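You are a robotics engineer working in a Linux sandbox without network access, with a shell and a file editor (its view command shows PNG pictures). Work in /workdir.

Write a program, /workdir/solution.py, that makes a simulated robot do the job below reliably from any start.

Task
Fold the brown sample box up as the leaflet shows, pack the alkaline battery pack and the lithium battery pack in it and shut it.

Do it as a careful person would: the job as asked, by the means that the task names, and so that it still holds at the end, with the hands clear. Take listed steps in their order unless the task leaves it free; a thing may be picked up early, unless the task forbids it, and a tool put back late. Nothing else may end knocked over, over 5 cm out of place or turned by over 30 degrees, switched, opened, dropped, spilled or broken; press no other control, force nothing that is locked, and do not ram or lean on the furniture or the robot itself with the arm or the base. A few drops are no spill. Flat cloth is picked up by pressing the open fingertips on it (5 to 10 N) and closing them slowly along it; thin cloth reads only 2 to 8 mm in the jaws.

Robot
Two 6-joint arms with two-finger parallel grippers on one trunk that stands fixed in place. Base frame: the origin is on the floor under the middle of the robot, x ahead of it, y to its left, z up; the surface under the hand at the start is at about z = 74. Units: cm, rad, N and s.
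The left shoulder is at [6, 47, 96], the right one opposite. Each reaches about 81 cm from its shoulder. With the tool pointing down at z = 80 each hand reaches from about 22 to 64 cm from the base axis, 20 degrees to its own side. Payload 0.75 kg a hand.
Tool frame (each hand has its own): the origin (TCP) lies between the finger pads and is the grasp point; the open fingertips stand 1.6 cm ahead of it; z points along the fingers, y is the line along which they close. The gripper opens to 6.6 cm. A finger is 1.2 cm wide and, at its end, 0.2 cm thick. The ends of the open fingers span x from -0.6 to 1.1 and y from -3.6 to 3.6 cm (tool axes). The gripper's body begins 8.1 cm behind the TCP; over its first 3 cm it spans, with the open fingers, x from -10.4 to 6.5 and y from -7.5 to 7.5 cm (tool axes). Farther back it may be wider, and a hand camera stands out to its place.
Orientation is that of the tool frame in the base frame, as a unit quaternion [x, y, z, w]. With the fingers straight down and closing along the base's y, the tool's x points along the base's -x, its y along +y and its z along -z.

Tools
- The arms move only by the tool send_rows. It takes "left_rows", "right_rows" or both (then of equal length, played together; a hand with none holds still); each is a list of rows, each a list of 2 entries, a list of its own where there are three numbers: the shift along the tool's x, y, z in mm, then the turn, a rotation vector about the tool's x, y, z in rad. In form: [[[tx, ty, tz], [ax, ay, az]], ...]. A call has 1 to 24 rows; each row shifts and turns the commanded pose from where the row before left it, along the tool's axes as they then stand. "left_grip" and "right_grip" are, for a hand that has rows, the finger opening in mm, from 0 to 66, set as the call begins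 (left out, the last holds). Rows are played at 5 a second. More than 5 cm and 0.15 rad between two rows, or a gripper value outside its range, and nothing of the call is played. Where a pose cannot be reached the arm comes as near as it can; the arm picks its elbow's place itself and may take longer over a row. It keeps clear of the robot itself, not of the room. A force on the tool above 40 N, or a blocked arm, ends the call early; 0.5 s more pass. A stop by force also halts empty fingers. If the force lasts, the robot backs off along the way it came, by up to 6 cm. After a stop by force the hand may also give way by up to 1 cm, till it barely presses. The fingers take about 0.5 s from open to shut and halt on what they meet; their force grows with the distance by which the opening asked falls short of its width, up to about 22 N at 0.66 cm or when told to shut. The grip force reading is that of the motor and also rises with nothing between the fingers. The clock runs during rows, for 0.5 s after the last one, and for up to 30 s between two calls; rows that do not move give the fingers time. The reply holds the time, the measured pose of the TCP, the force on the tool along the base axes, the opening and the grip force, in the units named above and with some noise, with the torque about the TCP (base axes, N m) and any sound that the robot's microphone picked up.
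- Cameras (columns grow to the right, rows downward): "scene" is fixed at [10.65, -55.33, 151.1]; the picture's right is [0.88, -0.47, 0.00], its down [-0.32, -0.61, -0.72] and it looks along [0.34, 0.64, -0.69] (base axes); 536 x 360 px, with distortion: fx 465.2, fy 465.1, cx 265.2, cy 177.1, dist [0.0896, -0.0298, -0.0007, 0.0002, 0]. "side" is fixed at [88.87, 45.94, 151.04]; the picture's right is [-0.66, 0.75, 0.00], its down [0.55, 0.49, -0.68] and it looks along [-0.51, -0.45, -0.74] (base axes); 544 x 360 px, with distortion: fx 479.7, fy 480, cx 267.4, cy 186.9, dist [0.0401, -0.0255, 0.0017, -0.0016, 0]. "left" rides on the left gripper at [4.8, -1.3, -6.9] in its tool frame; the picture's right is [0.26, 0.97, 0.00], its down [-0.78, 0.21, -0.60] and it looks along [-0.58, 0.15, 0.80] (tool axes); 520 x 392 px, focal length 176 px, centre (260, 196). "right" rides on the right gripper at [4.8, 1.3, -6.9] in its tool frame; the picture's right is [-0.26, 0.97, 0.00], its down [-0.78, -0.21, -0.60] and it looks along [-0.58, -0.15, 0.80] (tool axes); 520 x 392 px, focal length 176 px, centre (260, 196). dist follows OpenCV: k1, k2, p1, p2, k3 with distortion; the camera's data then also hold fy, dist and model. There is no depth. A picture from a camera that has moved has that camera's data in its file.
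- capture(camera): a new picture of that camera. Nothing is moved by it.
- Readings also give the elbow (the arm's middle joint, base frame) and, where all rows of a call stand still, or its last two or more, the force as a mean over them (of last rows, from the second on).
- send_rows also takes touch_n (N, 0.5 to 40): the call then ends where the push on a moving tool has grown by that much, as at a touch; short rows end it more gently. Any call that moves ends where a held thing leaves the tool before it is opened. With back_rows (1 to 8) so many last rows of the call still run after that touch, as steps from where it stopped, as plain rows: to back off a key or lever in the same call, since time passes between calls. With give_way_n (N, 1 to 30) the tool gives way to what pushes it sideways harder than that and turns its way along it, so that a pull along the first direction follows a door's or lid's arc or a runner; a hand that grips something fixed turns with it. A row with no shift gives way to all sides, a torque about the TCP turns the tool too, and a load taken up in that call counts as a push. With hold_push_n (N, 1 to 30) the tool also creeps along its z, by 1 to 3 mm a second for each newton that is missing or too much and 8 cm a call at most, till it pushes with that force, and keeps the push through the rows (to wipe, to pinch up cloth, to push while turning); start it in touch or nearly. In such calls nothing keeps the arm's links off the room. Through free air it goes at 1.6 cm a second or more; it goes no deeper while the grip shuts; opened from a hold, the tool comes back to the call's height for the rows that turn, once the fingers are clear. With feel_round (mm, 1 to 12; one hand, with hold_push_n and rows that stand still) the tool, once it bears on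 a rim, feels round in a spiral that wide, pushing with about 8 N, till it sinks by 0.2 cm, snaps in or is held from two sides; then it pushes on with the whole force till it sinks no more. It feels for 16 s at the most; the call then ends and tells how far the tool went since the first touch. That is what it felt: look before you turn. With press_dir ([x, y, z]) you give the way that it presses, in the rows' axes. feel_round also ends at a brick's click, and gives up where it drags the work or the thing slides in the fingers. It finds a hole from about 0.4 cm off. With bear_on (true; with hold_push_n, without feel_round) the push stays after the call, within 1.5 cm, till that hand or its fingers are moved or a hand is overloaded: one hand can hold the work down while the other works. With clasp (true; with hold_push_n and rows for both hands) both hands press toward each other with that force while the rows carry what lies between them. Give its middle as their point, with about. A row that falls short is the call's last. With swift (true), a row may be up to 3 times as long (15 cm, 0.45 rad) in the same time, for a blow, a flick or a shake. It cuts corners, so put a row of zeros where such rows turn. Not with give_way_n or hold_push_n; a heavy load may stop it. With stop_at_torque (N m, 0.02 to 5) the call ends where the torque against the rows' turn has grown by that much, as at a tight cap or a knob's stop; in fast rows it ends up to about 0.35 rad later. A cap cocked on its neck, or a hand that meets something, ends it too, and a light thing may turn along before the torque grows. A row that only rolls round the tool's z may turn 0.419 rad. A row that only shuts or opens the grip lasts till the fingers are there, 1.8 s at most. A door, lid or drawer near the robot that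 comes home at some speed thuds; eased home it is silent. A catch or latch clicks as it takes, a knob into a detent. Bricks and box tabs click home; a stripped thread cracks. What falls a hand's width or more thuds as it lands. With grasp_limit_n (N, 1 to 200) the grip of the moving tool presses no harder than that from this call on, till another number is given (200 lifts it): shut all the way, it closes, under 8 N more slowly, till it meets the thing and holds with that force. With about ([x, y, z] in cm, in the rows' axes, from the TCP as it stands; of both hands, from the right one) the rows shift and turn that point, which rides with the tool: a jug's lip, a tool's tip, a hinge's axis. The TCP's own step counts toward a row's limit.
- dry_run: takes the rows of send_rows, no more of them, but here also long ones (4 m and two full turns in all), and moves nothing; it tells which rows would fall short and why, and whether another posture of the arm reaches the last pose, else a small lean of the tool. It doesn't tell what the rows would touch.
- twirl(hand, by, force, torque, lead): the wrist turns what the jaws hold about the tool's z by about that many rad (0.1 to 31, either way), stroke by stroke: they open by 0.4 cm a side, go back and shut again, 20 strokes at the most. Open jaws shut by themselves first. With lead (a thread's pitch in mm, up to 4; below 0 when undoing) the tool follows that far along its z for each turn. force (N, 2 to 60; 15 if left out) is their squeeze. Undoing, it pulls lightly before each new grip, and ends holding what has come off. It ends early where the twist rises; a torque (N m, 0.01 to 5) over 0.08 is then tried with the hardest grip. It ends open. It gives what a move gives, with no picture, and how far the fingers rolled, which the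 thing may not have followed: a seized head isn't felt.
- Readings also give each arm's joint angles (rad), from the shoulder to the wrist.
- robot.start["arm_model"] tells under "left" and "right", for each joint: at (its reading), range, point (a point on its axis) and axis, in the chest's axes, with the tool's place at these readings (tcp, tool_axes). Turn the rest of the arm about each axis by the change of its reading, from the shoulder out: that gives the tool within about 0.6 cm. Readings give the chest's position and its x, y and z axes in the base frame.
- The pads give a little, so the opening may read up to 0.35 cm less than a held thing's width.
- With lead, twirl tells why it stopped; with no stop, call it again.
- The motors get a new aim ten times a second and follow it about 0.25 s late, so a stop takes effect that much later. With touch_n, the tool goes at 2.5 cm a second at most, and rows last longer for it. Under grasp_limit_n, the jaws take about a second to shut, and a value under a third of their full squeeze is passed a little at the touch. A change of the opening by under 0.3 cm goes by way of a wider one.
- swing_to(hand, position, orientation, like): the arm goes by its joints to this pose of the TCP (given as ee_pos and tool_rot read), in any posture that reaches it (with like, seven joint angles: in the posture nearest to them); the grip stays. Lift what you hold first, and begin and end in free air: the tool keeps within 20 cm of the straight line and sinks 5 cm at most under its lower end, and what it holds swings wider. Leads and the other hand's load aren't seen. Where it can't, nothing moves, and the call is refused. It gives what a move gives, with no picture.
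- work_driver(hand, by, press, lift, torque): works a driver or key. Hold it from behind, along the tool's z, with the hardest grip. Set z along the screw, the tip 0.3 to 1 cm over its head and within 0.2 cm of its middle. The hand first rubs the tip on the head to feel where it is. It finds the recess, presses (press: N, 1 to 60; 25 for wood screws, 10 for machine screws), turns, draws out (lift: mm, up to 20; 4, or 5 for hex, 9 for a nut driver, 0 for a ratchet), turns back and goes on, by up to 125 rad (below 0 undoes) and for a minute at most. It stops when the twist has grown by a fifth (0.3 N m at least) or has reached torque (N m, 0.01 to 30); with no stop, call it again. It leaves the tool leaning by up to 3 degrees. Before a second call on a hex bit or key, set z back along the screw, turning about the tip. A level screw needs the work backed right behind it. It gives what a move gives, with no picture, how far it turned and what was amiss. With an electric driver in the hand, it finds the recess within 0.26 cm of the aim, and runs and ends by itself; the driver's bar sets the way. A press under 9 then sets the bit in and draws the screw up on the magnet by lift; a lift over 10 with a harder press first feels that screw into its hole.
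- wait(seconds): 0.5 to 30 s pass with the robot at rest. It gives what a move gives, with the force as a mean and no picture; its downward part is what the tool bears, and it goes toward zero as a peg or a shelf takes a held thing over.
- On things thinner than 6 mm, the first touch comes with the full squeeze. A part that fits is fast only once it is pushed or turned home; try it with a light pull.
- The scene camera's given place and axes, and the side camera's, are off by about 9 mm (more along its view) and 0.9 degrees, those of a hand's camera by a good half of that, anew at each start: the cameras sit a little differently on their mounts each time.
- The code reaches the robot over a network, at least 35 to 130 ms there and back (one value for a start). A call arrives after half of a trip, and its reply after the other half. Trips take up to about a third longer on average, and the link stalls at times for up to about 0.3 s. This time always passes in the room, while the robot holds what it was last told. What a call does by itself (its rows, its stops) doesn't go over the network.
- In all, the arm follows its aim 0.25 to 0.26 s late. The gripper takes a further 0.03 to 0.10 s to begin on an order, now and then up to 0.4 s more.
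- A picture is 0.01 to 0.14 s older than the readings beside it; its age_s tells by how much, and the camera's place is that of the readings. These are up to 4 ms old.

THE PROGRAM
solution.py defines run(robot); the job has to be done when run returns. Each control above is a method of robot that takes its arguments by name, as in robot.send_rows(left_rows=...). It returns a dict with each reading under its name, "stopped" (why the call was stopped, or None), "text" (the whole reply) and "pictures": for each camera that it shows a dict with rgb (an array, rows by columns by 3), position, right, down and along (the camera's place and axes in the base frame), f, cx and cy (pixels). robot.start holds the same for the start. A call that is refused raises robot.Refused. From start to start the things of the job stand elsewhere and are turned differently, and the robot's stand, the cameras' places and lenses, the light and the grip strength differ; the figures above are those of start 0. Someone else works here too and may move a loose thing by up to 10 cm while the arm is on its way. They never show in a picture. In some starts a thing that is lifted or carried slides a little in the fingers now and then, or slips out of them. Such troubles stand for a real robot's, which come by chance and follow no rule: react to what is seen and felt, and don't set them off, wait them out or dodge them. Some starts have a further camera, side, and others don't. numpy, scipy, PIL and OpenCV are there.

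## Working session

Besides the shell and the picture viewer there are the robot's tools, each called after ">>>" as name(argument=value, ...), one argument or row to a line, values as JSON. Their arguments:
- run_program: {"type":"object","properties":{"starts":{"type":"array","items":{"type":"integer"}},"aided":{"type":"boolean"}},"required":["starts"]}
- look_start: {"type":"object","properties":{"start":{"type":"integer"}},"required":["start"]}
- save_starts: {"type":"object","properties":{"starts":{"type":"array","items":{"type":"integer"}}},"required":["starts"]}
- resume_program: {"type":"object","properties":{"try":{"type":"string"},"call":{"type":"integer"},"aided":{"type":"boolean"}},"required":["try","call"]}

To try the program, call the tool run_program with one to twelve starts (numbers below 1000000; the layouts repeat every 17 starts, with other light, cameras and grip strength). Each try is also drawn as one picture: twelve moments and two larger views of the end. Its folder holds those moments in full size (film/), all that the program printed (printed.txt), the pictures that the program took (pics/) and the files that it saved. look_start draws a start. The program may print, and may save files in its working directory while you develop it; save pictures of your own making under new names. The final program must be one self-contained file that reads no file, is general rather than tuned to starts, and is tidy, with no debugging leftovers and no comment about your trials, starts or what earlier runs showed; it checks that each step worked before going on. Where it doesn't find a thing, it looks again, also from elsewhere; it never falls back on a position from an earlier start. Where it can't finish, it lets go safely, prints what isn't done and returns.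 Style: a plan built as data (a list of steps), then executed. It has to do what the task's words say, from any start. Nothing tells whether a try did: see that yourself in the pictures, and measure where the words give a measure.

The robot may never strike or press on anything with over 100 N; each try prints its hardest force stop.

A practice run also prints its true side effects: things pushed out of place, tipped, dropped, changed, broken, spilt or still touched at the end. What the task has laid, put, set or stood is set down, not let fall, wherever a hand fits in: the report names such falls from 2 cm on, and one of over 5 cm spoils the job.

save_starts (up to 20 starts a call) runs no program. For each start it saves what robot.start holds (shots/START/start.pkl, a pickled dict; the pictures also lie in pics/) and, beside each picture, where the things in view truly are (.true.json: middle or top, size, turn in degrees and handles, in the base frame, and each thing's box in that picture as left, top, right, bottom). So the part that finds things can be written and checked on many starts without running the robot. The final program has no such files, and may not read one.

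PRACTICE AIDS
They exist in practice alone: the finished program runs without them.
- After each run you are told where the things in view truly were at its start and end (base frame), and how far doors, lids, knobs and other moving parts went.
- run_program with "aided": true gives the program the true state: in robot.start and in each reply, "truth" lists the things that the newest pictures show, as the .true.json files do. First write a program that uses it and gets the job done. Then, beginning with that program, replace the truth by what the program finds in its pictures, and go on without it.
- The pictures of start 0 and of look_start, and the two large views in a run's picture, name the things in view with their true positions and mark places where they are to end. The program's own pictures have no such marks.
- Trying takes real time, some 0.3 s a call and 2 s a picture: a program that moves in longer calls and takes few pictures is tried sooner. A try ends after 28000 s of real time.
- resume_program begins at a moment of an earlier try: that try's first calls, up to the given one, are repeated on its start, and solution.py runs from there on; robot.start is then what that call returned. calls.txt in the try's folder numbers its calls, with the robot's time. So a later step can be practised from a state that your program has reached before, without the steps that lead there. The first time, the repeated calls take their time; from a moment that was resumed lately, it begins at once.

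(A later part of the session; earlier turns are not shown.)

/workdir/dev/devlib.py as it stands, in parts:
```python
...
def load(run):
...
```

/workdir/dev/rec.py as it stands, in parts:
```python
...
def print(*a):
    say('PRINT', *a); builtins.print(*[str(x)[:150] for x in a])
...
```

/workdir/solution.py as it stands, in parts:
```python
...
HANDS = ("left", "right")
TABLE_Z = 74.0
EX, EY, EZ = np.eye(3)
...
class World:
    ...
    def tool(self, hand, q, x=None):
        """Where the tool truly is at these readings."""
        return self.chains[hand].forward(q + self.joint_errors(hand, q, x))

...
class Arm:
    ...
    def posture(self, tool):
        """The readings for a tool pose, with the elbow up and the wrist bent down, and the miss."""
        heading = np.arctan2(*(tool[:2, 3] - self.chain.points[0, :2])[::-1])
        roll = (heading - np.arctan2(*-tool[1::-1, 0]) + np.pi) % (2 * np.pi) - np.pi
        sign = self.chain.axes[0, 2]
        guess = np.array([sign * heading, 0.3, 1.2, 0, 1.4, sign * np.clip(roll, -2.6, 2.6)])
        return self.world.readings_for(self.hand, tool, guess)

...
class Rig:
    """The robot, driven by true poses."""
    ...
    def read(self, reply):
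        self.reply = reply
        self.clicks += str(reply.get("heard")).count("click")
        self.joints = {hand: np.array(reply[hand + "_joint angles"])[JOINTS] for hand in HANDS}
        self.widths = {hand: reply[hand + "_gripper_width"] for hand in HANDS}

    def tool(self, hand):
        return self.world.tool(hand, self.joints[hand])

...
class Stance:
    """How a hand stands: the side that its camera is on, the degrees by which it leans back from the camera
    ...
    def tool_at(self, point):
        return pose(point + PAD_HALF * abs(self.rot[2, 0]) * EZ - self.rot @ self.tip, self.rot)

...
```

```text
truly, at the end (base frame, cm): brown sample box middle [37.4, 1.7, 74.1], turned -179.0 degrees; alkaline battery pack middle [33.8, 1.0, 75.2], turned 92.0 degrees; brown sample box inside top [37.4, 1.5, 74.3], turned -179.0 degrees; lithium battery pack middle [40.7, 0.6, 75.2], turned 91.0 degrees; brown sample box wall top middle [37.4, 9.0, 77.8], turned to 91.4 degrees (shut 90.0, open 0.0); brown sample box front wall middle [37.4, 9.4, 76.0], turned to 89.2 degrees (shut 90.0, open 0.0); brown sample box inner wall middle [37.4, 8.7, 76.0], turned to 87.5 degrees (shut 90.0, open 0.0); brown sample box lid flap middle [37.4, 8.3, 75.7], turned to 86.1 degrees (shut 90.0, open 0.0); brown sample box back wall middle [37.5, -6.0, 76.0], turned to 88.8 degrees (shut 90.0, open 0.0); brown sample box left back ear middle [43.6, -5.6, 76.0], turned to 89.4 degrees (shut 90.0, open 0.0); brown sample box right back ear middle [31.5, -5.7, 76.0], turned to 89.4 degrees (shut 90.0, open 0.0); brown sample box lid middle [37.5, 1.1, 77.5], turned to 93.9 degrees (shut 90.0, open 0.0); brown sample box right side middle [29.3, 1.6, 76.0], turned to 89.3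 degrees (shut 90.0, open 0.0); brown sample box left side middle [45.6, 1.8, 76.0], turned to 89.3 degrees (shut 90.0, open 0.0); brown sample box left lid wing middle [45.2, 1.4, 76.1], turned to 89.7 degrees (shut 90.0, open 0.0); brown sample box right lid wing middle [29.7, 1.2, 76.1], turned to 87.7 degrees (shut 90.0, open 0.0)
truly, parts that move: brown sample box right side turns from 90 (shut) to 0 (open) degrees: 0 at the start, 0 to 154.6 on the way, 89.3 at the end; brown sample box right back ear turns from 90 (shut) to 0 (open) degrees: 0 at the start, -58.9 to 154.8 on the way, 89.4 at the end; brown sample box right front ear turns from 90 (shut) to 0 (open) degrees: 0 at the start, -58.9 to 154.4 on the way, 89.4 at the end; brown sample box back wall turns from 90 (shut) to 0 (open) degrees: -0 at the start, -0.7 to 90.7 on the way, 88.8 at the end; brown sample box front wall turns from 90 (shut) to 0 (open) degrees: -0 at the start, -0.1 to 90.8 on the way, 89.2 at the end; brown sample box wall top turns from 90 (shut) to 0 (open) degrees: 0 at the start, 0 to 98.5 on the way, 91.4 at the end; brown sample box right lid wing turns from 90 (shut) to 0 (open) degrees: 0 at the start, -0.1 to 148.6 on the way, 87.7 at the end; brown sample box inner wall turns from 90 (shut) to 0 (open) degrees: 0 at the start, 0 to 109.1 on the way, 87.5 at the end
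The box is folded, packed and shut.

start 110: the program ran to its end; ended at 1171 s after 569 calls; force stops 0; side effects: none; picture: runs/059_start110/film.png
truly, at the start (base frame, cm): brown sample box middle [40.2, -19.1, 74.1], turned -177.0 degrees; alkaline battery pack middle [34.1, 10.8, 74.9], turned 12.0 degrees; brown sample box inside top [40.2, -19.2, 74.3], turned -177.0 degrees; lithium battery pack middle [58.9, 8.6, 74.9], turned -165.0 degrees; brown sample box right side middle [30.2, -19.6, 74.1], turned to 0.0 degrees (shut 90.0, open 0.0); brown sample box front wall middle [39.7, -9.5, 74.1], turned to -0.0 degrees (shut 90.0, open 0.0); brown sample box back wall middle [40.7, -28.6, 74.1], turned to -0.0 degrees (shut 90.0, open 0.0); brown sample box right back ear middle [30.7, -29.0, 74.1], turned to 0.0 degrees (shut 90.0, open 0.0); brown sample box right front ear middle [29.7, -10.0, 74.1], turned to 0.0 degrees (shut 90.0, open 0.0); brown sample box wall top middle [39.5, -7.4, 74.1], turned to 0.0 degrees (shut 90.0, open 0.0); brown sample box left side middle [50.2, -18.5, 74.1], turned to 0.0 degrees (shut 90.0, open 0.0); brown sample box inner wall middle [39.4, -5.2, 74.1], turned to 0.0 degrees (shut 90.0, open 0.0); brown sample box left back ear middle [50.6, -28.0, 74.1], turned to 0.0 degrees (shut 90.0, open 0.0); brown sample box left front ear middle [49.6, -8.9, 74.1], turned to 0.0 degrees (shut 90.0, open 0.0); brown sample box lid middle [41.1, -37.6, 74.1], turned to -0.0 degrees (shut 90.0, open 0.0); brown sample box right lid wing middle [32.1, -38.3, 74.1], turned to 0.0 degrees (shut 90.0, open 0.0)
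truly, at the end (base frame, cm): brown sample box middle [37.2, 2.7, 74.1], turned -179.0 degrees; alkaline battery pack middle [34.0, 2.5, 75.2], turned -90.0 degrees; brown sample box inside top [37.2, 2.5, 74.3], turned -179.0 degrees; lithium battery pack middle [40.4, 2.2, 75.2], turned 90.0 degrees; brown sample box wall top middle [37.1, 10.0, 77.8], turned to 90.8 degrees (shut 90.0, open 0.0); brown sample box front wall middle [37.1, 10.4, 76.0], turned to 89.2 degrees (shut 90.0, open 0.0); brown sample box inner wall middle [37.1, 9.6, 76.0], turned to 88.1 degrees (shut 90.0, open 0.0); brown sample box lid flap middle [37.1, 9.2, 75.8], turned to 85.5 degrees (shut 90.0, open 0.0); brown sample box back wall middle [37.3, -5.0, 76.0], turned to 88.3 degrees (shut 90.0, open 0.0); brown sample box right back ear middle [31.2, -4.7, 76.0], turned to 89.5 degrees (shut 90.0, open 0.0); brown sample box left back ear middle [43.3, -4.6, 76.0], turned to 89.3 degrees (shut 90.0, open 0.0); brown sample box lid middle [37.2, 2.1, 77.5], turned to 94.2 degrees (shut 90.0, open 0.0); brown sample box left side middle [45.4, 2.7, 76.0], turned to 89.3 degrees (shut 90.0, open 0.0); brown sample box left lid wing middle [44.9, 2.3, 76.1], turned to 87.9 degrees (shut 90.0, open 0.0); brown sample box right side middle [29.0, 2.6, 76.0], turned to 89.9 degrees (shut 90.0, open 0.0); brown sample box right lid wing middle [29.4, 2.2, 76.1], turned to 87.6 degrees (shut 90.0, open 0.0)
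truly, parts that move: brown sample box right side turns from 90 (shut) to 0 (open) degrees: 0 at the start, 0 to 151.1 on the way, 89.9 at the end; brown sample box front wall turns from 90 (shut) to 0 (open) degrees: -0 at the start, -0.2 to 90.8 on the way, 89.2 at the end; brown sample box back wall turns from 90 (shut) to 0 (open) degrees: -0 at the start, -0.1 to 90.7 on the way, 88.3 at the end; brown sample box right back ear turns from 90 (shut) to 0 (open) degrees: 0 at the start, -46.6 to 153.4 on the way, 89.5 at the end; brown sample box right front ear turns from 90 (shut) to 0 (open) degrees: 0 at the start, -46.7 to 152.2 on the way, 89.5 at the end; brown sample box wall top turns from 90 (shut) to 0 (open) degrees: 0 at the start, -0.3 to 98.1 on the way, 90.8 at the end; brown sample box left side turns from 90 (shut) to 0 (open) degrees: 0 at the start, 0 to 147.3 on the way, 89.3 at the end; brown sample box inner wall turns from 90 (shut) to 0 (open) degrees: 0 at the start, 0 to 111.1 on the way, 88.1 at the end
The box is folded, packed and shut.

start 111: the program ran to its end; ended at 1066 s after 533 calls; force stops 0; side effects: none; picture: runs/059_start111/film.png
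truly, at the start (base frame, cm): brown sample box middle [43.9, -8.9, 74.1], turned 159.0 degrees; alkaline battery pack middle [45.5, 14.6, 74.9], turned -46.0 degrees; brown sample box inside top [43.8, -9.0, 74.3], turned 159.0 degrees; lithium battery pack middle [58.8, 21.3, 74.9], turned 162.0 degrees; brown sample box right back ear middle [31.2, -14.2, 74.1], turned to 0.0 degrees (shut 90.0, open 0.0); brown sample box right front ear middle [37.9, 3.6, 74.1], turned to 0.0 degrees (shut 90.0, open 0.0); brown sample box right side middle [34.5, -5.3, 74.1], turned to 0.0 degrees (shut 90.0, open 0.0); brown sample box back wall middle [40.5, -17.8, 74.1], turned to -0.0 degrees (shut 90.0, open 0.0); brown sample box right lid wing middle [28.7, -23.2, 74.1], turned to 0.0 degrees (shut 90.0, open 0.0); brown sample box lid middle [37.3, -26.2, 74.1], turned to -0.0 degrees (shut 90.0, open 0.0); brown sample box inner wall middle [48.8, 4.1, 74.1], turned to 0.0 degrees (shut 90.0, open 0.0); brown sample box wall top middle [48.0, 2.1, 74.1], turned to 0.0 degrees (shut 90.0, open 0.0); brown sample box front wall middle [47.2, 0.0, 74.1], turned to -0.0 degrees (shut 90.0, open 0.0); brown sample box left back ear middle [49.9, -21.2, 74.1], turned to 0.0 degrees (shut 90.0, open 0.0); brown sample box left side middle [53.2, -12.4, 74.1], turned to 0.0 degrees (shut 90.0, open 0.0); brown sample box left lid wing middle [45.7, -29.7, 74.1], turned to 0.0 degrees (shut 90.0, open 0.0)
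truly, at the end (base frame, cm): brown sample box middle [38.1, 0.8, 74.1], turned 180.0 degrees; alkaline battery pack middle [34.7, 0.6, 75.2], turned -89.0 degrees; brown sample box inside top [38.1, 0.6, 74.3], turned 180.0 degrees; lithium battery pack middle [41.4, 0.3, 75.2], turned -89.0 degrees; brown sample box wall top middle [38.1, 8.2, 77.8], turned to 93.1 degrees (shut 90.0, open 0.0); brown sample box front wall middle [38.1, 8.5, 76.0], turned to 89.2 degrees (shut 90.0, open 0.0); brown sample box inner wall middle [38.1, 7.8, 76.0], turned to 85.8 degrees (shut 90.0, open 0.0); brown sample box lid flap middle [38.1, 7.4, 75.7], turned to 85.8 degrees (shut 90.0, open 0.0); brown sample box right front ear middle [32.3, 8.2, 76.0], turned to 89.5 degrees (shut 90.0, open 0.0); brown sample box back wall middle [38.1, -6.9, 76.0], turned to 88.5 degrees (shut 90.0, open 0.0); brown sample box left front ear middle [44.0, 8.1, 76.0], turned to 89.4 degrees (shut 90.0, open 0.0); brown sample box right back ear middle [32.1, -6.5, 76.0], turned to 89.4 degrees (shut 90.0, open 0.0); brown sample box left back ear middle [44.2, -6.5, 76.0], turned to 89.3 degrees (shut 90.0, open 0.0); brown sample box lid middle [38.1, 0.2, 77.5], turned to 94.2 degrees (shut 90.0, open 0.0); brown sample box right side middle [30.0, 0.8, 76.0], turned to 90.3 degrees (shut 90.0, open 0.0); brown sample box right lid wing middle [30.4, 0.4, 76.1], turned to 87.7 degrees (shut 90.0, open 0.0)
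truly, parts that move: brown sample box right back ear turns from 90 (shut) to 0 (open) degrees: 0 at the start, -71.1 to 153.7 on the way, 89.4 at the end; brown sample box right front ear turns from 90 (shut) to 0 (open) degrees: 0 at the start, -71.2 to 154.3 on the way, 89.5 at the end; brown sample box right side turns from 90 (shut) to 0 (open) degrees: 0 at the start, 0 to 158.3 on the way, 90.3 at the end; brown sample box back wall turns from 90 (shut) to 0 (open) degrees: -0 at the start, -0.9 to 90.7 on the way, 88.5 at the end; brown sample box right lid wing turns from 90 (shut) to 0 (open) degrees: 0 at the start, 0 to 148.7 on the way, 87.7 at the end; brown sample box lid turns from 90 (shut) to 0 (open) degrees: -0 at the start, -12.6 to 94.2 on the way, 94.2 at the end; brown sample box inner wall turns from 90 (shut) to 0 (open) degrees: 0 at the start, 0 to 110.3 on the way, 85.8 at the end; brown sample box wall top turns from 90 (shut) to 0 (open) degrees: 0 at the start, 0 to 98.7 on the way, 93.1 at the end
The box is folded, packed and shut.

start 117: the program ran to its end; ended at 1333 s after 646 calls; force stops 3, the hardest at 46 N; side effects: none; picture: runs/059_start117/film.png
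truly, at the start (base frame, cm): brown sample box middle [38.3, -17.6, 74.1], turned 148.0 degrees; alkaline battery pack middle [33.0, 15.2, 74.9], turned 9.0 degrees; brown sample box inside top [38.2, -17.7, 74.3], turned 148.0 degrees; lithium battery pack middle [49.3, 1.0, 74.9], turned 5.0 degrees; brown sample box back wall middle [33.2, -25.7, 74.1], turned to -0.0 degrees (shut 90.0, open 0.0); brown sample box left side middle [46.8, -22.9, 74.1], turned to 0.0 degrees (shut 90.0, open 0.0); brown sample box right side middle [29.8, -12.3, 74.1], turned to 0.0 degrees (shut 90.0, open 0.0); brown sample box left back ear middle [41.7, -30.9, 74.1], turned to 0.0 degrees (shut 90.0, open 0.0); brown sample box front wall middle [43.3, -9.5, 74.1], turned to -0.0 degrees (shut 90.0, open 0.0); brown sample box right back ear middle [24.8, -20.3, 74.1], turned to 0.0 degrees (shut 90.0, open 0.0); brown sample box right front ear middle [34.9, -4.1, 74.1], turned to 0.0 degrees (shut 90.0, open 0.0); yellow t-shirt middle [56.5, 27.0, 75.1], its own corners (two of the hem, then the upper outer ends) [[68.5, 29.3, 75.3], [68.3, 22.8, 74.9], [59.7, 20.0, 74.9], [59.8, 34.2, 75.1]], the middle of its top edge [69.0, 27.2, 74.8], 27% lying open; brown sample box wall top middle [44.5, -7.6, 74.1], turned to 0.0 degrees (shut 90.0, open 0.0); brown sample box left front ear middle [51.8, -14.7, 74.1], turned to 0.0 degrees (shut 90.0, open 0.0); brown sample box lid middle [28.4, -33.3, 74.1], turned to -0.0 degrees (shut 90.0, open 0.0); brown sample box inner wall middle [45.6, -5.8, 74.1], turned to 0.0 degrees (shut 90.0, open 0.0)
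truly, at the end (base frame, cm): brown sample box middle [38.3, 4.6, 74.1], turned 179.0 degrees; alkaline battery pack middle [35.0, 4.4, 75.2], turned -91.0 degrees; brown sample box inside top [38.3, 4.5, 74.3], turned 179.0 degrees; lithium battery pack middle [41.5, 4.4, 75.2], turned -91.0 degrees; brown sample box wall top middle [38.4, 12.0, 77.8], turned to 94.6 degrees (shut 90.0, open 0.0); brown sample box front wall middle [38.4, 12.3, 76.0], turned to 89.2 degrees (shut 90.0, open 0.0); brown sample box inner wall middle [38.4, 11.6, 76.0], turned to 84.2 degrees (shut 90.0, open 0.0); brown sample box lid flap middle [38.4, 11.1, 75.8], turned to 82.7 degrees (shut 90.0, open 0.0); brown sample box back wall middle [38.2, -3.1, 76.0], turned to 86.2 degrees (shut 90.0, open 0.0); brown sample box right back ear middle [32.2, -2.6, 76.0], turned to 89.2 degrees (shut 90.0, open 0.0); brown sample box left back ear middle [44.3, -2.8, 76.0], turned to 89.2 degrees (shut 90.0, open 0.0); brown sample box lid middle [38.3, 3.9, 77.5], turned to 96.4 degrees (shut 90.0, open 0.0); brown sample box left side middle [46.5, 4.5, 76.0], turned to 89.6 degrees (shut 90.0, open 0.0); brown sample box left lid wing middle [46.0, 4.0, 76.1], turned to 89.0 degrees (shut 90.0, open 0.0); brown sample box right side middle [30.2, 4.7, 76.0], turned to 89.8 degrees (shut 90.0, open 0.0); brown sample box right lid wing middle [30.6, 4.2, 76.1], turned to 88.6 degrees (shut 90.0, open 0.0)
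truly, parts that move: brown sample box back wall turns from 90 (shut) to 0 (open) degrees: -0 at the start, -0.8 to 90.7 on the way, 86.2 at the end; brown sample box left side turns from 90 (shut) to 0 (open) degrees: 0 at the start, 0 to 144.2 on the way, 89.6 at the end; brown sample box right side turns from 90 (shut) to 0 (open) degrees: 0 at the start, 0 to 152.7 on the way, 89.8 at the end; brown sample box left back ear turns from 90 (shut) to 0 (open) degrees: 0 at the start, -23.1 to 150.4 on the way, 89.2 at the end; brown sample box front wall turns from 90 (shut) to 0 (open) degrees: -0 at the start, -0.1 to 90.9 on the way, 89.2 at the end; brown sample box right back ear turns from 90 (shut) to 0 (open) degrees: 0 at the start, -52.6 to 156.8 on the way, 89.2 at the end; brown sample box right front ear turns from 90 (shut) to 0 (open) degrees: 0 at the start, -52.7 to 154.8 on the way, 89.5 at the end; brown sample box wall top turns from 90 (shut) to 0 (open) degrees: 0 at the start, 0 to 109.1 on the way, 94.6 at the end
lift the far side off the table: a move was stopped: stopped in row 5 (left hand): the force on the tool passed its limit at 40 N (the readings are from after the stop); the commanded pose is now the measured one
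roll the inner wall over the ears till its tabs click: a move was stopped: stopped in row 7 (left hand): the force on the tool passed its limit at 46 N (the readings are from after the stop); the commanded pose is now the measured one
roll the inner wall over the ears till its tabs click: a move was stopped: stopped in row 9 (left hand): the force on the tool passed its limit at 42 N (the readings are from after the stop); the commanded pose is now the measured one
fold the near wing in: the box is not where it was
The box is folded, packed and shut.

start 112: the program ran to its end; ended at 226 s after 91 calls; force stops 0; side effects: none; picture: runs/059_start112/film.png
truly, at the start (base frame, cm): brown sample box middle [47.3, -8.8, 74.1], turned 168.0 degrees; alkaline battery pack middle [44.7, 17.7, 74.9], turned 105.0 degrees; brown sample box inside top [47.2, -9.0, 74.3], turned 168.0 degrees; lithium battery pack middle [58.3, 11.1, 74.9], turned -176.0 degrees; brown sample box right back ear middle [35.5, -16.0, 74.1], turned to 0.0 degrees (shut 90.0, open 0.0); brown sample box right lid wing middle [34.5, -25.3, 74.1], turned to 0.0 degrees (shut 90.0, open 0.0); brown sample box right side middle [37.5, -6.7, 74.1], turned to 0.0 degrees (shut 90.0, open 0.0); brown sample box back wall middle [45.3, -18.1, 74.1], turned to -0.0 degrees (shut 90.0, open 0.0); brown sample box lid middle [43.4, -26.9, 74.1], turned to -0.0 degrees (shut 90.0, open 0.0); brown sample box right front ear middle [39.5, 2.6, 74.1], turned to 0.0 degrees (shut 90.0, open 0.0); brown sample box lid flap middle [41.7, -35.3, 74.1], turned to 0.0 degrees (shut 90.0, open 0.0); brown sample box front wall middle [49.2, 0.5, 74.1], turned to -0.0 degrees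 (shut 90.0, open 0.0); brown sample box left back ear middle [55.1, -20.1, 74.1], turned to 0.0 degrees (shut 90.0, open 0.0); brown sample box inner wall middle [50.1, 4.8, 74.1], turned to 0.0 degrees (shut 90.0, open 0.0); brown sample box left lid wing middle [52.3, -29.1, 74.1], turned to 0.0 degrees (shut 90.0, open 0.0); brown sample box wall top middle [49.7, 2.7, 74.1], turned to 0.0 degrees (shut 90.0, open 0.0)
truly, at the end (base frame, cm): brown sample box middle [47.3, -8.8, 74.1], turned 168.0 degrees; alkaline battery pack middle [44.7, 17.7, 74.9], turned 105.0 degrees; brown sample box inside top [47.2, -9.0, 74.3], turned 168.0 degrees; lithium battery pack middle [58.3, 11.1, 74.9], turned -176.0 degrees; brown sample box right back ear middle [35.5, -16.0, 74.1], turned to 0.0 degrees (shut 90.0, open 0.0); brown sample box back wall middle [45.3, -18.1, 74.1], turned to -0.0 degrees (shut 90.0, open 0.0); brown sample box right lid wing middle [34.5, -25.3, 74.1], turned to 0.0 degrees (shut 90.0, open 0.0); brown sample box lid middle [43.4, -26.9, 74.1], turned to -0.0 degrees (shut 90.0, open 0.0); brown sample box right side middle [37.5, -6.7, 74.1], turned to 0.0 degrees (shut 90.0, open 0.0); brown sample box right front ear middle [39.5, 2.6, 74.1], turned to 0.0 degrees (shut 90.0, open 0.0); brown sample box inner wall middle [50.1, 4.8, 74.1], turned to 0.0 degrees (shut 90.0, open 0.0); brown sample box left back ear middle [55.1, -20.1, 74.1], turned to 0.0 degrees (shut 90.0, open 0.0); brown sample box wall top middle [49.7, 2.7, 74.1], turned to 0.0 degrees (shut 90.0, open 0.0); brown sample box left lid wing middle [52.3, -29.1, 74.1], turned to 0.0 degrees (shut 90.0, open 0.0); brown sample box front wall middle [49.2, 0.5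, 74.1], turned to -0.0 degrees (shut 90.0, open 0.0); brown sample box lid flap middle [41.7, -35.3, 74.1], turned to 0.0 degrees (shut 90.0, open 0.0)
truly, parts that move: brown sample box right back ear turns from 90 (shut) to 0 (open) degrees: 0 at the start, 0 to 0 on the way, 0 at the end; brown sample box right lid wing turns from 90 (shut) to 0 (open) degrees: 0 at the start, 0 to 0 on the way, 0 at the end; brown sample box right side turns from 90 (shut) to 0 (open) degrees: 0 at the start, 0 to 0 on the way, 0 at the end; brown sample box back wall turns from 90 (shut) to 0 (open) degrees: -0 at the start, -0 to -0 on the way, -0 at the end; brown sample box lid turns from 90 (shut) to 0 (open) degrees: -0 at the start, -0 to -0 on the way, -0 at the end; brown sample box right front ear turns from 90 (shut) to 0 (open) degrees: 0 at the start, 0 to 0 on the way, 0 at the end; brown sample box lid flap turns from 90 (shut) to 0 (open) degrees: 0 at the start, 0 to 0 on the way, 0 at the end; brown sample box front wall turns from 90 (shut) to 0 (open) degrees: -0 at the start, -0 to -0 on the way, -0 at the end
move the packs out of the way: a move was stopped: out of reach
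move the packs out of the way: a move was stopped: out of reach
move the packs out of the way: a move was stopped: out of reach
move the packs out of the way: a move was stopped: out of reach
move the packs out of the way: a move was stopped: out of reach
move the packs out of the way: a move was stopped: out of reach
move the packs out of the way: a move was stopped: out of reach
Stopped: 7 attempts were in vain. Not done: move the packs out of the way; draw the blank within reach; lift the near side off the table; lift the far side off the table; fold the far side up; fold the near side up; turn the near front ear in; turn the near back ear in; turn the far back ear in; turn the far front ear in; set the near side upright; set the far side upright; lift the front wall off the table; fold the front wall up; crease the front wall's top; fold the front wall up again; roll the inner wall over the ears till its tabs click; lift the lid off the table; fold the back wall up with the lid; press the front wall's roll down square; fold the near wing in; fold the far wing in; fold the flap; pack the alkaline battery pack; pack the lithium battery pack; shut the lid and tuck its flap in; press the lid home.

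start 104: the program ran to its end; ended at 1074 s after 536 calls; force stops 0; side effects: none; picture: runs/059_start104/film.png
truly, at the start (base frame, cm): brown sample box middle [42.9, -11.7, 74.1], turned 178.0 degrees; alkaline battery pack middle [36.4, 9.3, 74.9], turned -173.0 degrees; brown sample box inside top [42.9, -11.9, 74.3], turned 178.0 degrees; lithium battery pack middle [54.0, 10.8, 74.9], turned 22.0 degrees; brown sample box right side middle [32.9, -11.3, 74.1], turned to 0.0 degrees (shut 90.0, open 0.0); brown sample box right back ear middle [32.5, -20.7, 74.1], turned to 0.0 degrees (shut 90.0, open 0.0); brown sample box right front ear middle [33.3, -1.7, 74.1], turned to 0.0 degrees (shut 90.0, open 0.0); brown sample box back wall middle [42.5, -21.2, 74.1], turned to -0.0 degrees (shut 90.0, open 0.0); brown sample box front wall middle [43.3, -2.2, 74.1], turned to -0.0 degrees (shut 90.0, open 0.0); brown sample box right lid wing middle [33.0, -30.1, 74.1], turned to 0.0 degrees (shut 90.0, open 0.0); brown sample box wall top middle [43.4, 0.0, 74.1], turned to 0.0 degrees (shut 90.0, open 0.0); brown sample box lid middle [42.1, -30.2, 74.1], turned to -0.0 degrees (shut 90.0, open 0.0); brown sample box inner wall middle [43.5, 2.1, 74.1], turned to 0.0 degrees (shut 90.0, open 0.0); brown sample box left side middle [52.9, -12.1, 74.1], turned to 0.0 degrees (shut 90.0, open 0.0); brown sample box left back ear middle [52.5, -21.6, 74.1], turned to 0.0 degrees (shut 90.0, open 0.0); brown sample box left front ear middle [53.3, -2.6, 74.1], turned to 0.0 degrees (shut 90.0, open 0.0)
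truly, at the end (base frame, cm): brown sample box middle [37.3, 1.9, 74.1], turned -178.0 degrees; alkaline battery pack middle [34.1, 1.5, 75.2], turned 92.0 degrees; brown sample box inside top [37.3, 1.7, 74.3], turned -178.0 degrees; lithium battery pack middle [40.5, 1.4, 75.2], turned -87.0 degrees; brown sample box wall top middle [37.0, 9.3, 77.8], turned to 93.5 degrees (shut 90.0, open 0.0); brown sample box front wall middle [37.0, 9.6, 76.0], turned to 89.2 degrees (shut 90.0, open 0.0); brown sample box inner wall middle [37.0, 8.9, 76.0], turned to 85.4 degrees (shut 90.0, open 0.0); brown sample box lid flap middle [37.0, 8.4, 75.8], turned to 84.4 degrees (shut 90.0, open 0.0); brown sample box left front ear middle [42.9, 9.5, 76.0], turned to 89.4 degrees (shut 90.0, open 0.0); brown sample box right front ear middle [31.1, 9.0, 76.0], turned to 89.5 degrees (shut 90.0, open 0.0); brown sample box back wall middle [37.6, -5.8, 76.0], turned to 87.3 degrees (shut 90.0, open 0.0); brown sample box right back ear middle [31.6, -5.7, 76.0], turned to 89.7 degrees (shut 90.0, open 0.0); brown sample box lid middle [37.3, 1.2, 77.5], turned to 95.0 degrees (shut 90.0, open 0.0); brown sample box left side middle [45.5, 2.3, 76.0], turned to 89.4 degrees (shut 90.0, open 0.0); brown sample box left lid wing middle [45.1, 1.8, 76.2], turned to 88.3 degrees (shut 90.0, open 0.0); brown sample box right side middle [29.2, 1.6, 76.0], turned to 89.9 degrees (shut 90.0, open 0.0)
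truly, parts that move: brown sample box right side turns from 90 (shut) to 0 (open) degrees: 0 at the start, 0 to 153.9 on the way, 89.9 at the end; brown sample box right back ear turns from 90 (shut) to 0 (open) degrees: 0 at the start, -56.7 to 154.2 on the way, 89.7 at the end; brown sample box right front ear turns from 90 (shut) to 0 (open) degrees: 0 at the start, -56.7 to 154.9 on the way, 89.5 at the end; brown sample box back wall turns from 90 (shut) to 0 (open) degrees: -0 at the start, -0.7 to 90.7 on the way, 87.3 at the end; brown sample box front wall turns from 90 (shut) to 0 (open) degrees: -0 at the start, -0.1 to 90.8 on the way, 89.2 at the end; brown sample box right lid wing turns from 90 (shut) to 0 (open) degrees: 0 at the start, -1.2 to 149.2 on the way, 87.9 at the end; brown sample box wall top turns from 90 (shut) to 0 (open) degrees: 0 at the start, 0 to 98.5 on the way, 93.5 at the end; brown sample box lid turns from 90 (shut) to 0 (open) degrees: -0 at the start, -10.9 to 95 on the way, 95 at the end
The box is folded, packed and shut.

start 115: the program ran to its end; ended at 1212 s after 602 calls; force stops 2, the hardest at 40 N; side effects: none; picture: runs/059_start115/film.png
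truly, at the start (base frame, cm): brown sample box middle [46.1, -11.6, 74.1], turned -177.0 degrees; alkaline battery pack middle [32.9, 20.4, 74.9], turned -158.0 degrees; brown sample box inside top [46.1, -11.8, 74.3], turned -177.0 degrees; lithium battery pack middle [49.7, 18.4, 74.9], turned 37.0 degrees; brown sample box right side middle [36.1, -12.1, 74.1], turned to 0.0 degrees (shut 90.0, open 0.0); brown sample box right back ear middle [36.6, -21.5, 74.1], turned to 0.0 degrees (shut 90.0, open 0.0); brown sample box right front ear middle [35.7, -2.5, 74.1], turned to 0.0 degrees (shut 90.0, open 0.0); brown sample box back wall middle [46.6, -21.1, 74.1], turned to -0.0 degrees (shut 90.0, open 0.0); brown sample box right lid wing middle [37.9, -30.8, 74.1], turned to 0.0 degrees (shut 90.0, open 0.0); brown sample box front wall middle [45.7, -2.1, 74.1], turned to -0.0 degrees (shut 90.0, open 0.0); brown sample box wall top middle [45.6, 0.1, 74.1], turned to 0.0 degrees (shut 90.0, open 0.0); brown sample box lid middle [47.0, -30.1, 74.1], turned to -0.0 degrees (shut 90.0, open 0.0); brown sample box inner wall middle [45.5, 2.3, 74.1], turned to 0.0 degrees (shut 90.0, open 0.0); brown sample box left side middle [56.1, -11.1, 74.1], turned to 0.0 degrees (shut 90.0, open 0.0); brown sample box left back ear middle [56.5, -20.6, 74.1], turned to 0.0 degrees (shut 90.0, open 0.0); brown sample box left front ear middle [55.7, -1.5, 74.1], turned to 0.0 degrees (shut 90.0, open 0.0)
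truly, at the end (base frame, cm): brown sample box middle [38.3, 1.3, 74.1], turned -179.0 degrees; alkaline battery pack middle [35.1, 0.9, 75.2], turned 90.0 degrees; brown sample box inside top [38.3, 1.1, 74.3], turned -179.0 degrees; lithium battery pack middle [41.7, 0.9, 75.2], turned 92.0 degrees; brown sample box wall top middle [38.3, 8.6, 77.9], turned to 89.0 degrees (shut 90.0, open 0.0); brown sample box front wall middle [38.3, 9.0, 76.0], turned to 89.2 degrees (shut 90.0, open 0.0); brown sample box back wall middle [38.4, -6.4, 76.0], turned to 89.3 degrees (shut 90.0, open 0.0); brown sample box inner wall middle [38.3, 8.3, 76.0], turned to 89.9 degrees (shut 90.0, open 0.0); brown sample box lid flap middle [38.3, 7.9, 75.8], turned to 86.9 degrees (shut 90.0, open 0.0); brown sample box right front ear middle [32.4, 8.6, 76.0], turned to 89.4 degrees (shut 90.0, open 0.0); brown sample box left front ear middle [44.2, 8.7, 76.0], turned to 89.4 degrees (shut 90.0, open 0.0); brown sample box right back ear middle [32.4, -6.1, 76.0], turned to 89.4 degrees (shut 90.0, open 0.0); brown sample box lid middle [38.3, 0.7, 77.5], turned to 93.1 degrees (shut 90.0, open 0.0); brown sample box right lid wing middle [30.6, 0.9, 76.1], turned to 87.9 degrees (shut 90.0, open 0.0); brown sample box right side middle [30.2, 1.2, 76.0], turned to 89.3 degrees (shut 90.0, open 0.0); brown sample box left lid wing middle [46.1, 1.0, 76.1], turned to 88.3 degrees (shut 90.0, open 0.0)
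truly, parts that move: brown sample box right side turns from 90 (shut) to 0 (open) degrees: 0 at the start, 0 to 152.1 on the way, 89.3 at the end; brown sample box right back ear turns from 90 (shut) to 0 (open) degrees: 0 at the start, -50.3 to 154.3 on the way, 89.4 at the end; brown sample box right front ear turns from 90 (shut) to 0 (open) degrees: 0 at the start, -50.3 to 154.7 on the way, 89.4 at the end; brown sample box back wall turns from 90 (shut) to 0 (open) degrees: -0 at the start, -0.1 to 90.7 on the way, 89.3 at the end; brown sample box right lid wing turns from 90 (shut) to 0 (open) degrees: 0 at the start, -0.3 to 149 on the way, 87.9 at the end; brown sample box front wall turns from 90 (shut) to 0 (open) degrees: -0 at the start, -0.1 to 90.8 on the way, 89.2 at the end; brown sample box wall top turns from 90 (shut) to 0 (open) degrees: 0 at the start, 0 to 98.4 on the way, 89 at the end; brown sample box lid turns from 90 (shut) to 0 (open) degrees: -0 at the start, -11.4 to 93.1 on the way, 93.1 at the end
move the packs out of the way: the fingers have missed the red pack
lift the near side off the table: a move was stopped: stopped in row 3 (right hand): the force on the tool passed its limit at 40 N (the readings are from after the stop); the commanded pose is now the measured one
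lift the near side off the table: a move was stopped: stopped in row 4 (right hand): the force on the tool passed its limit at 40 N (the readings are from after the stop); the commanded pose is now the measured one
The box is folded, packed and shut.
```

```bash
cd /workdir/runs/059_start112; ls . pics | head -70; cut -c1-420 calls.txt | head -32
```

```text
.:
calls.txt
film
film.png
pics
printed.txt
solution.py

pics:
000_left.json
000_left.png
000_right.json
000_right.png
000_scene.json
000_scene.png
000_side.json
000_side.png
013_scene.json
013_scene.png
014_side.json
014_side.png
015_left.json
015_left.png
016_right.json
016_right.png
029_scene.json
029_scene.png
030_side.json
030_side.png
031_left.json
031_left.png
032_right.json
032_right.png
045_scene.json
045_scene.png
046_side.json
046_side.png
047_left.json
047_left.png
048_right.json
048_right.png
061_scene.json
061_scene.png
062_side.json
062_side.png
063_left.json
063_left.png
064_right.json
064_right.png
076_scene.json
076_scene.png
077_side.json
077_side.png
078_left.json
078_left.png
079_right.json
079_right.png
091_scene.json
091_scene.png
092_side.json
092_side.png
093_left.json
093_left.png
094_right.json
094_right.png
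106_scene.json
106_scene.png
107_side.json
107_side.png
108_left.json
1 1.1 s swing_to
2 1.9 s swing_to
3 10.0 s send_rows
4 13.8 s send_rows
5 15.8 s send_rows
6 16.6 s swing_to
7 17.4 s swing_to
8 21.1 s send_rows
9 22.6 s send_rows
10 22.7 s capture
11 22.8 s capture
12 22.9 s capture
13 23.0 s capture
14 37.4 s send_rows
15 40.3 s send_rows
16 41.1 s send_rows
17 43.1 s send_rows
18 43.9 s swing_to
19 44.6 s swing_to
20 50.0 s send_rows
21 52.9 s send_rows
22 53.7 s send_rows
23 53.8 s capture
24 53.9 s capture
25 54.0 s capture
26 54.1 s capture
27 68.6 s send_rows
28 71.6 s send_rows
29 72.3 s send_rows
30 74.3 s send_rows
31 75.1 s swing_to
32 75.9 s swing_to
```

View /workdir/runs/059_start112/film.png

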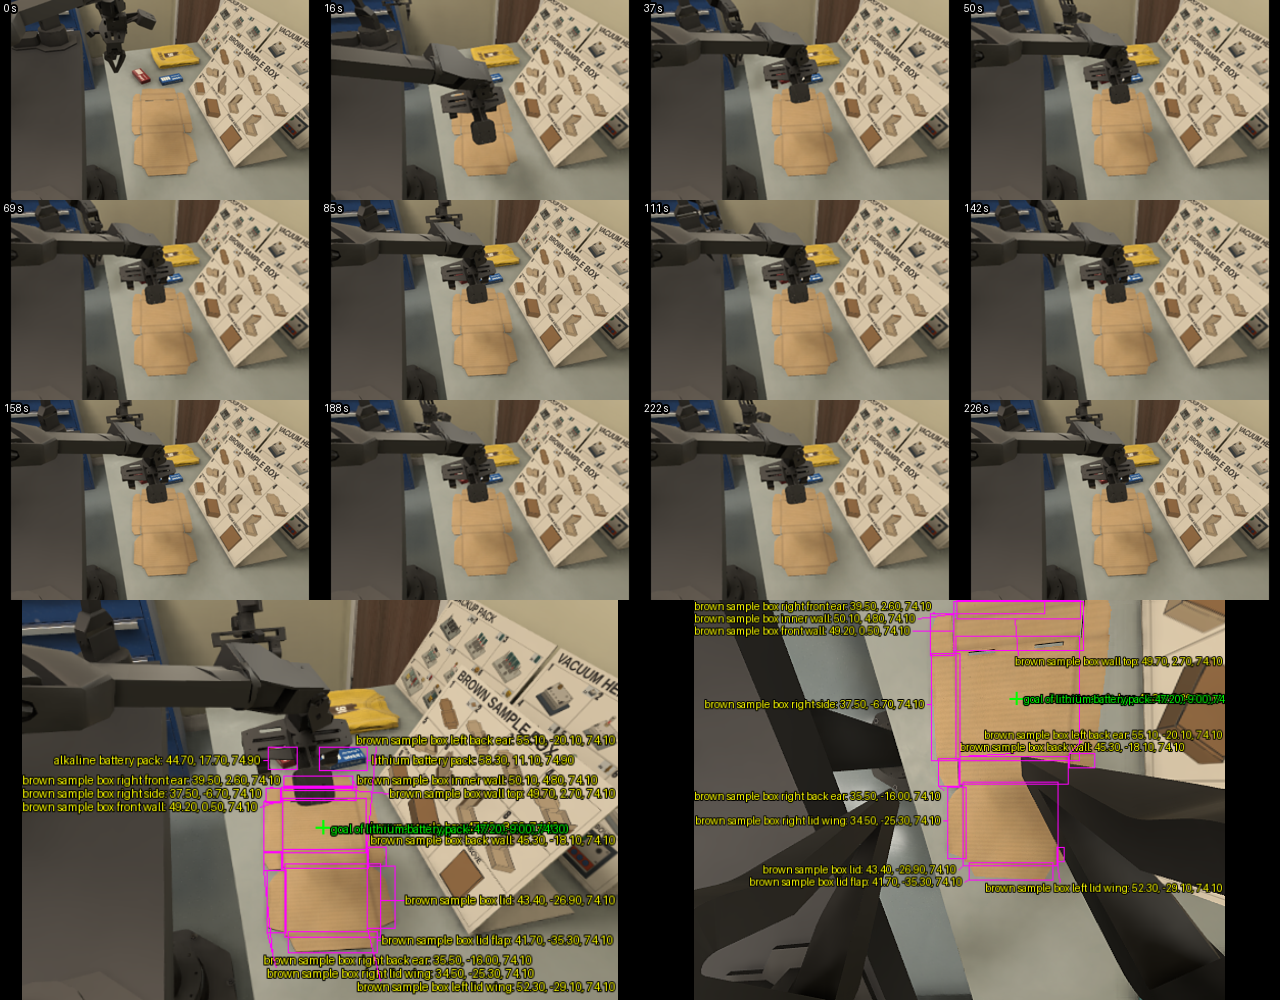

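>>> save_starts(
  starts=[112,95],
)

```text
shots/112: start.pkl, pics/000_scene.true.json, pics/000_right.true.json, pics/000_left.true.json, pics/000_side.true.json
shots/95: start.pkl, pics/000_scene.true.json, pics/000_right.true.json, pics/000_left.true.json, pics/000_side.true.json
```

```bash
cd /workdir; ls shots | tr '\n' ' '; cat runs/059_start112/pics/016_right.json | head -c 900; echo; cat runs/059_start112/pics/000_right.json | head -c 900; cat dev/mock.py
```

```text
0 1 10 11 112 12 13 14 15 16 2 3 4 5 6 7 8 9 95 {"position": [41.39, -15.81, 103.5], "right": [0.9799, -0.1763, -0.0941], "down": [-0.1495, -0.9594, 0.2394], "along": [-0.1326, -0.2205, -0.9664], "f": 175.9, "cx": 260.0, "cy": 196.0, "age_s": 0.056}
{"position": [27.08, -14.39, 111.2], "right": [0.2563, 0.9666, -0.0073], "down": [0.7785, -0.2018, 0.5943], "along": [0.573, -0.1579, -0.8042], "f": 175.9, "cx": 260.0, "cy": 196.0, "age_s": 0.027}from clear import *
import json
def truth(s):
    T={}
    for f in glob.glob(f'/workdir/shots/{s}/pics/*.true.json'):
        T.update({t['name']:t for t in json.load(open(f))['things']})
    return T
class Mock:
    class Refused(Exception): pass
    def __init__(s, n):
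        s.start = pickle.load(open(f'/workdir/shots/{n}/start.pkl','rb')); s.ch = {h: Chain(s.start,h) for h in HANDS}
        s.q = {h: np.array(s.start[h+'_joint angles'])[JOINTS] for h in HANDS}; s.cmd = {h: s.ch[h].forward(s.q[h]) for h in HANDS}
        s.w = {h: 6.6 for h in HANDS}; s.t = 0; s.job = None; s.worst = {}; s.calls = 0; s.frames=[]
    def reply(s):
        s.calls += 1
        r = {'stopped': None, 'clock': s.t, 'text': ''}
        for h in HANDS:
            T = s.ch[h].forward(s.q[h]); r.update({h+'_joint angles': np.insert(s.q[h],2,0), h+'_gripper_width': s.w[h], h+'_ee_pos': T[:3,3], h+'_tool_rot': Rotation.from_matrix(T[:3,:3]).as_quat(), h+'_ft_force': [0,0,0], h+'_grasp_force': 0})
        return r
    def note(s, k, v, info):
        if k not in s.worst or v < s.worst[k][0]: s.worst[k] = (round(float(v),1), str(info), s.calls)
    def check(s):
        if s.job is None: return
        w = s.job.world; B = inverse(w.box()); S = {}
        for h in HANDS:
            T, P, _ = s.ch[h].links(s.q[h]); S[h] = spheres(h, B@T, s.w[h], apply(B,P))
            s.note(h[0]+'reach', 60.6-np.linalg.norm(P[4]-P[1]), ''); s.note(h[0]+'lim', np.degrees(np.minimum(s.q[h]-s.ch[h].low, s.ch[h].high-s.q[h]).min()), np.degrees(s.q[h]).round())
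            s.note(h[0]+'wrist', np.degrees(abs(s.q[h][4])), '')
        for h in HANDS:
            P = apply(w.box(), S[h][0]); s.note(h[0]+'plate', (np.hypot(np.maximum(P[:,0]-17.6,0), np.maximum(P[:,2]-83.5,0))-S[h][1]).min(), '')
        s.note('hands', *between(S['left'], S['right'])); C = cloud(w.angles())
        for h in HANDS: s.note(h[0]+'box', *to_box(S[h], C, ('tip','f1','f2')))
    def send_rows(s, left_rows=None, right_rows=None, left_grip=None, right_grip=None, **o):
        for h, g in (('left', left_grip), ('right', right_grip)):
            if g is not None: assert 0 <= g <= 66, g; s.w[h] = g/10
        n = len(left_rows or right_rows); assert n <= 24
        for i in range(n):
            for h, rows in (('left', left_rows), ('right', right_rows)):
                if rows:
                    a, b = map(np.array, rows[i]); assert np.linalg.norm(a) <= 50 and np.linalg.norm(b) <= .15
                    s.cmd[h] = s.cmd[h]@pose(a/10, turn(b)); s.q[h], m = s.ch[h].solve(s.cmd[h], s.q[h])
            s.t += .2
            if i % 2 or i == n-1: s.check()
        s.t += .6; return s.reply()
    def swing_to(s, hand, position, orientation, like):
        s.cmd[hand] = pose(position, Rotation.from_quat(orientation).as_matrix()); s.q[hand] = s.ch[hand].solve(s.cmd[hand], np.array(like)[JOINTS])[0]; s.t += 2; return s.reply()
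    def wait(s, seconds): s.t += seconds; return s.reply()
Arm.lead = lambda self, q, way, press: 0*q
import devlib; devlib.say = lambda *a: None
say = lambda *a: None
def report(m, name):
    print(name, 't=%.0f'%m.t, ' '.join('%s:%s%s'%(k,v[0],'('+v[1]+'#%d)'%v[2] if v[1] and v[0]<lim else '') for k,v in m.worst.items() for lim in [{'reach':3,'lim':12,'wrist':15,'box':1.5,'ands':2.5,'plate':3}[k[1:]]] if v[0]<lim or k=='hands')); m.worst = {}
```

```bash
cd /workdir/dev; python3 - <<'E'
import pickle,numpy as np
np.set_printoptions(precision=2,suppress=True,linewidth=150)
exec(open('/workdir/solution.py').read())
for s in [112,95,10,0,5,16]:
    st=pickle.load(open(f'/workdir/shots/{s}/start.pkl','rb'))
    print(s)
    rig=Rig(type('R',(),{'start':st})())
    for h in HANDS:
        arm=rig.arms[h]
        print('  ',h,np.array(st[h+'_ee_pos']),np.array(st[h+'_tool_rot']),rig.joints[h], 'posture',arm.posture(rig.tool(h)))
    for h,x,y in (('right',38,-28),('right',40,-16),('left',40,16)):
        stance = Stance(-np.sign(y) * EY, 25); print('     lookout',h,rig.arms[h].posture(stance.tool_at(np.array([x, y, TABLE_Z + 20]))))
print(rig.arms['right'].chain.low,rig.arms['right'].chain.high)
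E
```

```text
112
   left [ 31.83  15.57 106.71] [ 0.    1.    0.01 -0.  ] [0.88 0.17 1.33 0.   1.66 0.88] posture (array([0.88, 0.17, 1.33, 0.  , 1.66, 0.88]), np.float64(0.001994851419629751))
   right [ 31.74 -15.78 104.26] [-0.  1. -0. -0.] [0.88 0.16 1.42 0.   1.57 0.88] posture (array([0.88, 0.16, 1.42, 0.  , 1.57, 0.88]), np.float64(0.002458080554116633))
     lookout right (array([0.3 , 0.  , 1.99, 0.48, 1.07, 1.65]), np.float64(3.0248029360717632e-05))
     lookout right (array([0.57, 0.21, 1.71, 0.43, 1.02, 1.95]), np.float64(0.0001587829986408098))
     lookout left (array([0.57, 0.21, 1.71, 0.43, 1.02, 1.95]), np.float64(0.00015782589444132033))
95
   left [ 37.13  19.24 100.35] [ 0.    1.    0.01 -0.01] [0.73 0.22 1.48 0.   1.46 0.73] posture (array([ 0.73,  0.22,  1.48, -0.  ,  1.46,  0.73]), np.float64(3.671186297560275e-05))
   right [ 33.32 -12.06 105.17] [-0.    1.   -0.01 -0.  ] [ 0.91  0.3   1.19 -0.    1.66  0.9 ] posture (array([ 0.91,  0.3 ,  1.19, -0.  ,  1.66,  0.9 ]), np.float64(1.644597324188052e-05))
     lookout right (array([0.3 , 0.  , 1.99, 0.48, 1.07, 1.65]), np.float64(3.0176641880971295e-05))
     lookout right (array([0.57, 0.21, 1.71, 0.43, 1.02, 1.95]), np.float64(0.00015820638107919913))
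     lookout left (array([0.57, 0.21, 1.71, 0.43, 1.02, 1.95]), np.float64(0.000157121630821591))
10
   left [ 32.37  71.87 100.08] [ 0.    1.   -0.01 -0.01] [-0.76  0.05  1.71  0.    1.42 -0.76] posture (array([-0.76,  0.05,  1.71,  0.  ,  1.42, -0.76]), np.float64(0.0012025492659833885))
   right [ 32.61 -13.84 104.26] [-0.    1.   -0.01 -0.  ] [0.9  0.23 1.32 0.   1.6  0.89] posture (array([0.9 , 0.23, 1.32, 0.  , 1.6 , 0.89]), np.float64(0.004009138852680512))
     lookout right (array([0.3 , 0.  , 1.99, 0.48, 1.07, 1.65]), np.float64(2.9850107389047237e-05))
     lookout right (array([0.57, 0.21, 1.71, 0.43, 1.02, 1.95]), np.float64(0.00015754888155345293))
     lookout left (array([0.57, 0.21, 1.71, 0.43, 1.02, 1.95]), np.float64(0.00015659089574616237))
0
   left [44.3  36.26 97.32] [ 0.    1.    0.   -0.01] [ 0.27  0.17  1.65 -0.    1.34  0.27] posture (array([ 0.27,  0.17,  1.65, -0.  ,  1.34,  0.27]), np.float64(0.0012725932434380874))
   right [ 34.37  -8.6  103.07] [-0.    1.   -0.01 -0.  ] [0.93 0.44 1.05 0.   1.67 0.93] posture (array([0.93, 0.44, 1.05, 0.  , 1.66, 0.93]), np.float64(0.002335933349117641))
     lookout right (array([0.3 , 0.  , 1.99, 0.48, 1.07, 1.65]), np.float64(3.0380868852295334e-05))
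     lookout right (array([0.57, 0.21, 1.71, 0.43, 1.02, 1.95]), np.float64(0.0001589392643219551))
     lookout left (array([0.57, 0.21, 1.71, 0.43, 1.02, 1.95]), np.float64(0.00015778731229310479))
5
   left [ 33.72  10.74 102.44] [ 0.    1.    0.01 -0.01] [0.92 0.35 1.21 0.   1.6  0.92] posture (array([0.92, 0.35, 1.21, 0.  , 1.6 , 0.92]), np.float64(0.004572699980026547))
   right [ 27.36  -9.73 105.56] [-0.    1.   -0.01 -0.  ] [1.05 0.25 1.25 0.   1.65 1.05] posture (array([1.05, 0.25, 1.25, 0.  , 1.65, 1.05]), np.float64(0.0047059097204634305))
     lookout right (array([0.3 , 0.  , 1.99, 0.48, 1.07, 1.65]), np.float64(2.9792285731000165e-05))
     lookout right (array([0.57, 0.21, 1.71, 0.43, 1.02, 1.95]), np.float64(0.00015712984123329826))
     lookout left (array([0.57, 0.21, 1.71, 0.43, 1.02, 1.95]), np.float64(0.0001576454438550832))
16
   left [ 34.07   9.62 101.02] [ 0.    1.    0.01 -0.  ] [0.93 0.39 1.19 0.   1.57 0.93] posture (array([0.93, 0.39, 1.19, 0.  , 1.57, 0.92]), np.float64(0.0032440290310878127))
   right [ 36.49 -27.14 101.23] [-0.    1.   -0.   -0.01] [0.58 0.03 1.69 0.   1.43 0.57] posture (array([0.58, 0.03, 1.69, 0.  , 1.43, 0.57]), np.float64(0.000718901560439699))
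     lookout right (array([0.3 , 0.  , 1.99, 0.48, 1.07, 1.65]), np.float64(3.0115340359478058e-05))
     lookout right (array([0.57, 0.21, 1.71, 0.43, 1.02, 1.95]), np.float64(0.0001580220438247716))
     lookout left (array([0.57, 0.21, 1.71, 0.43, 1.02, 1.95]), np.float64(0.00015854549768702205))
[-3.05 -1.82  0.03 -3.05 -1.83 -3.05] [3.05 1.22 3.11 3.05 2.2  3.05]
```

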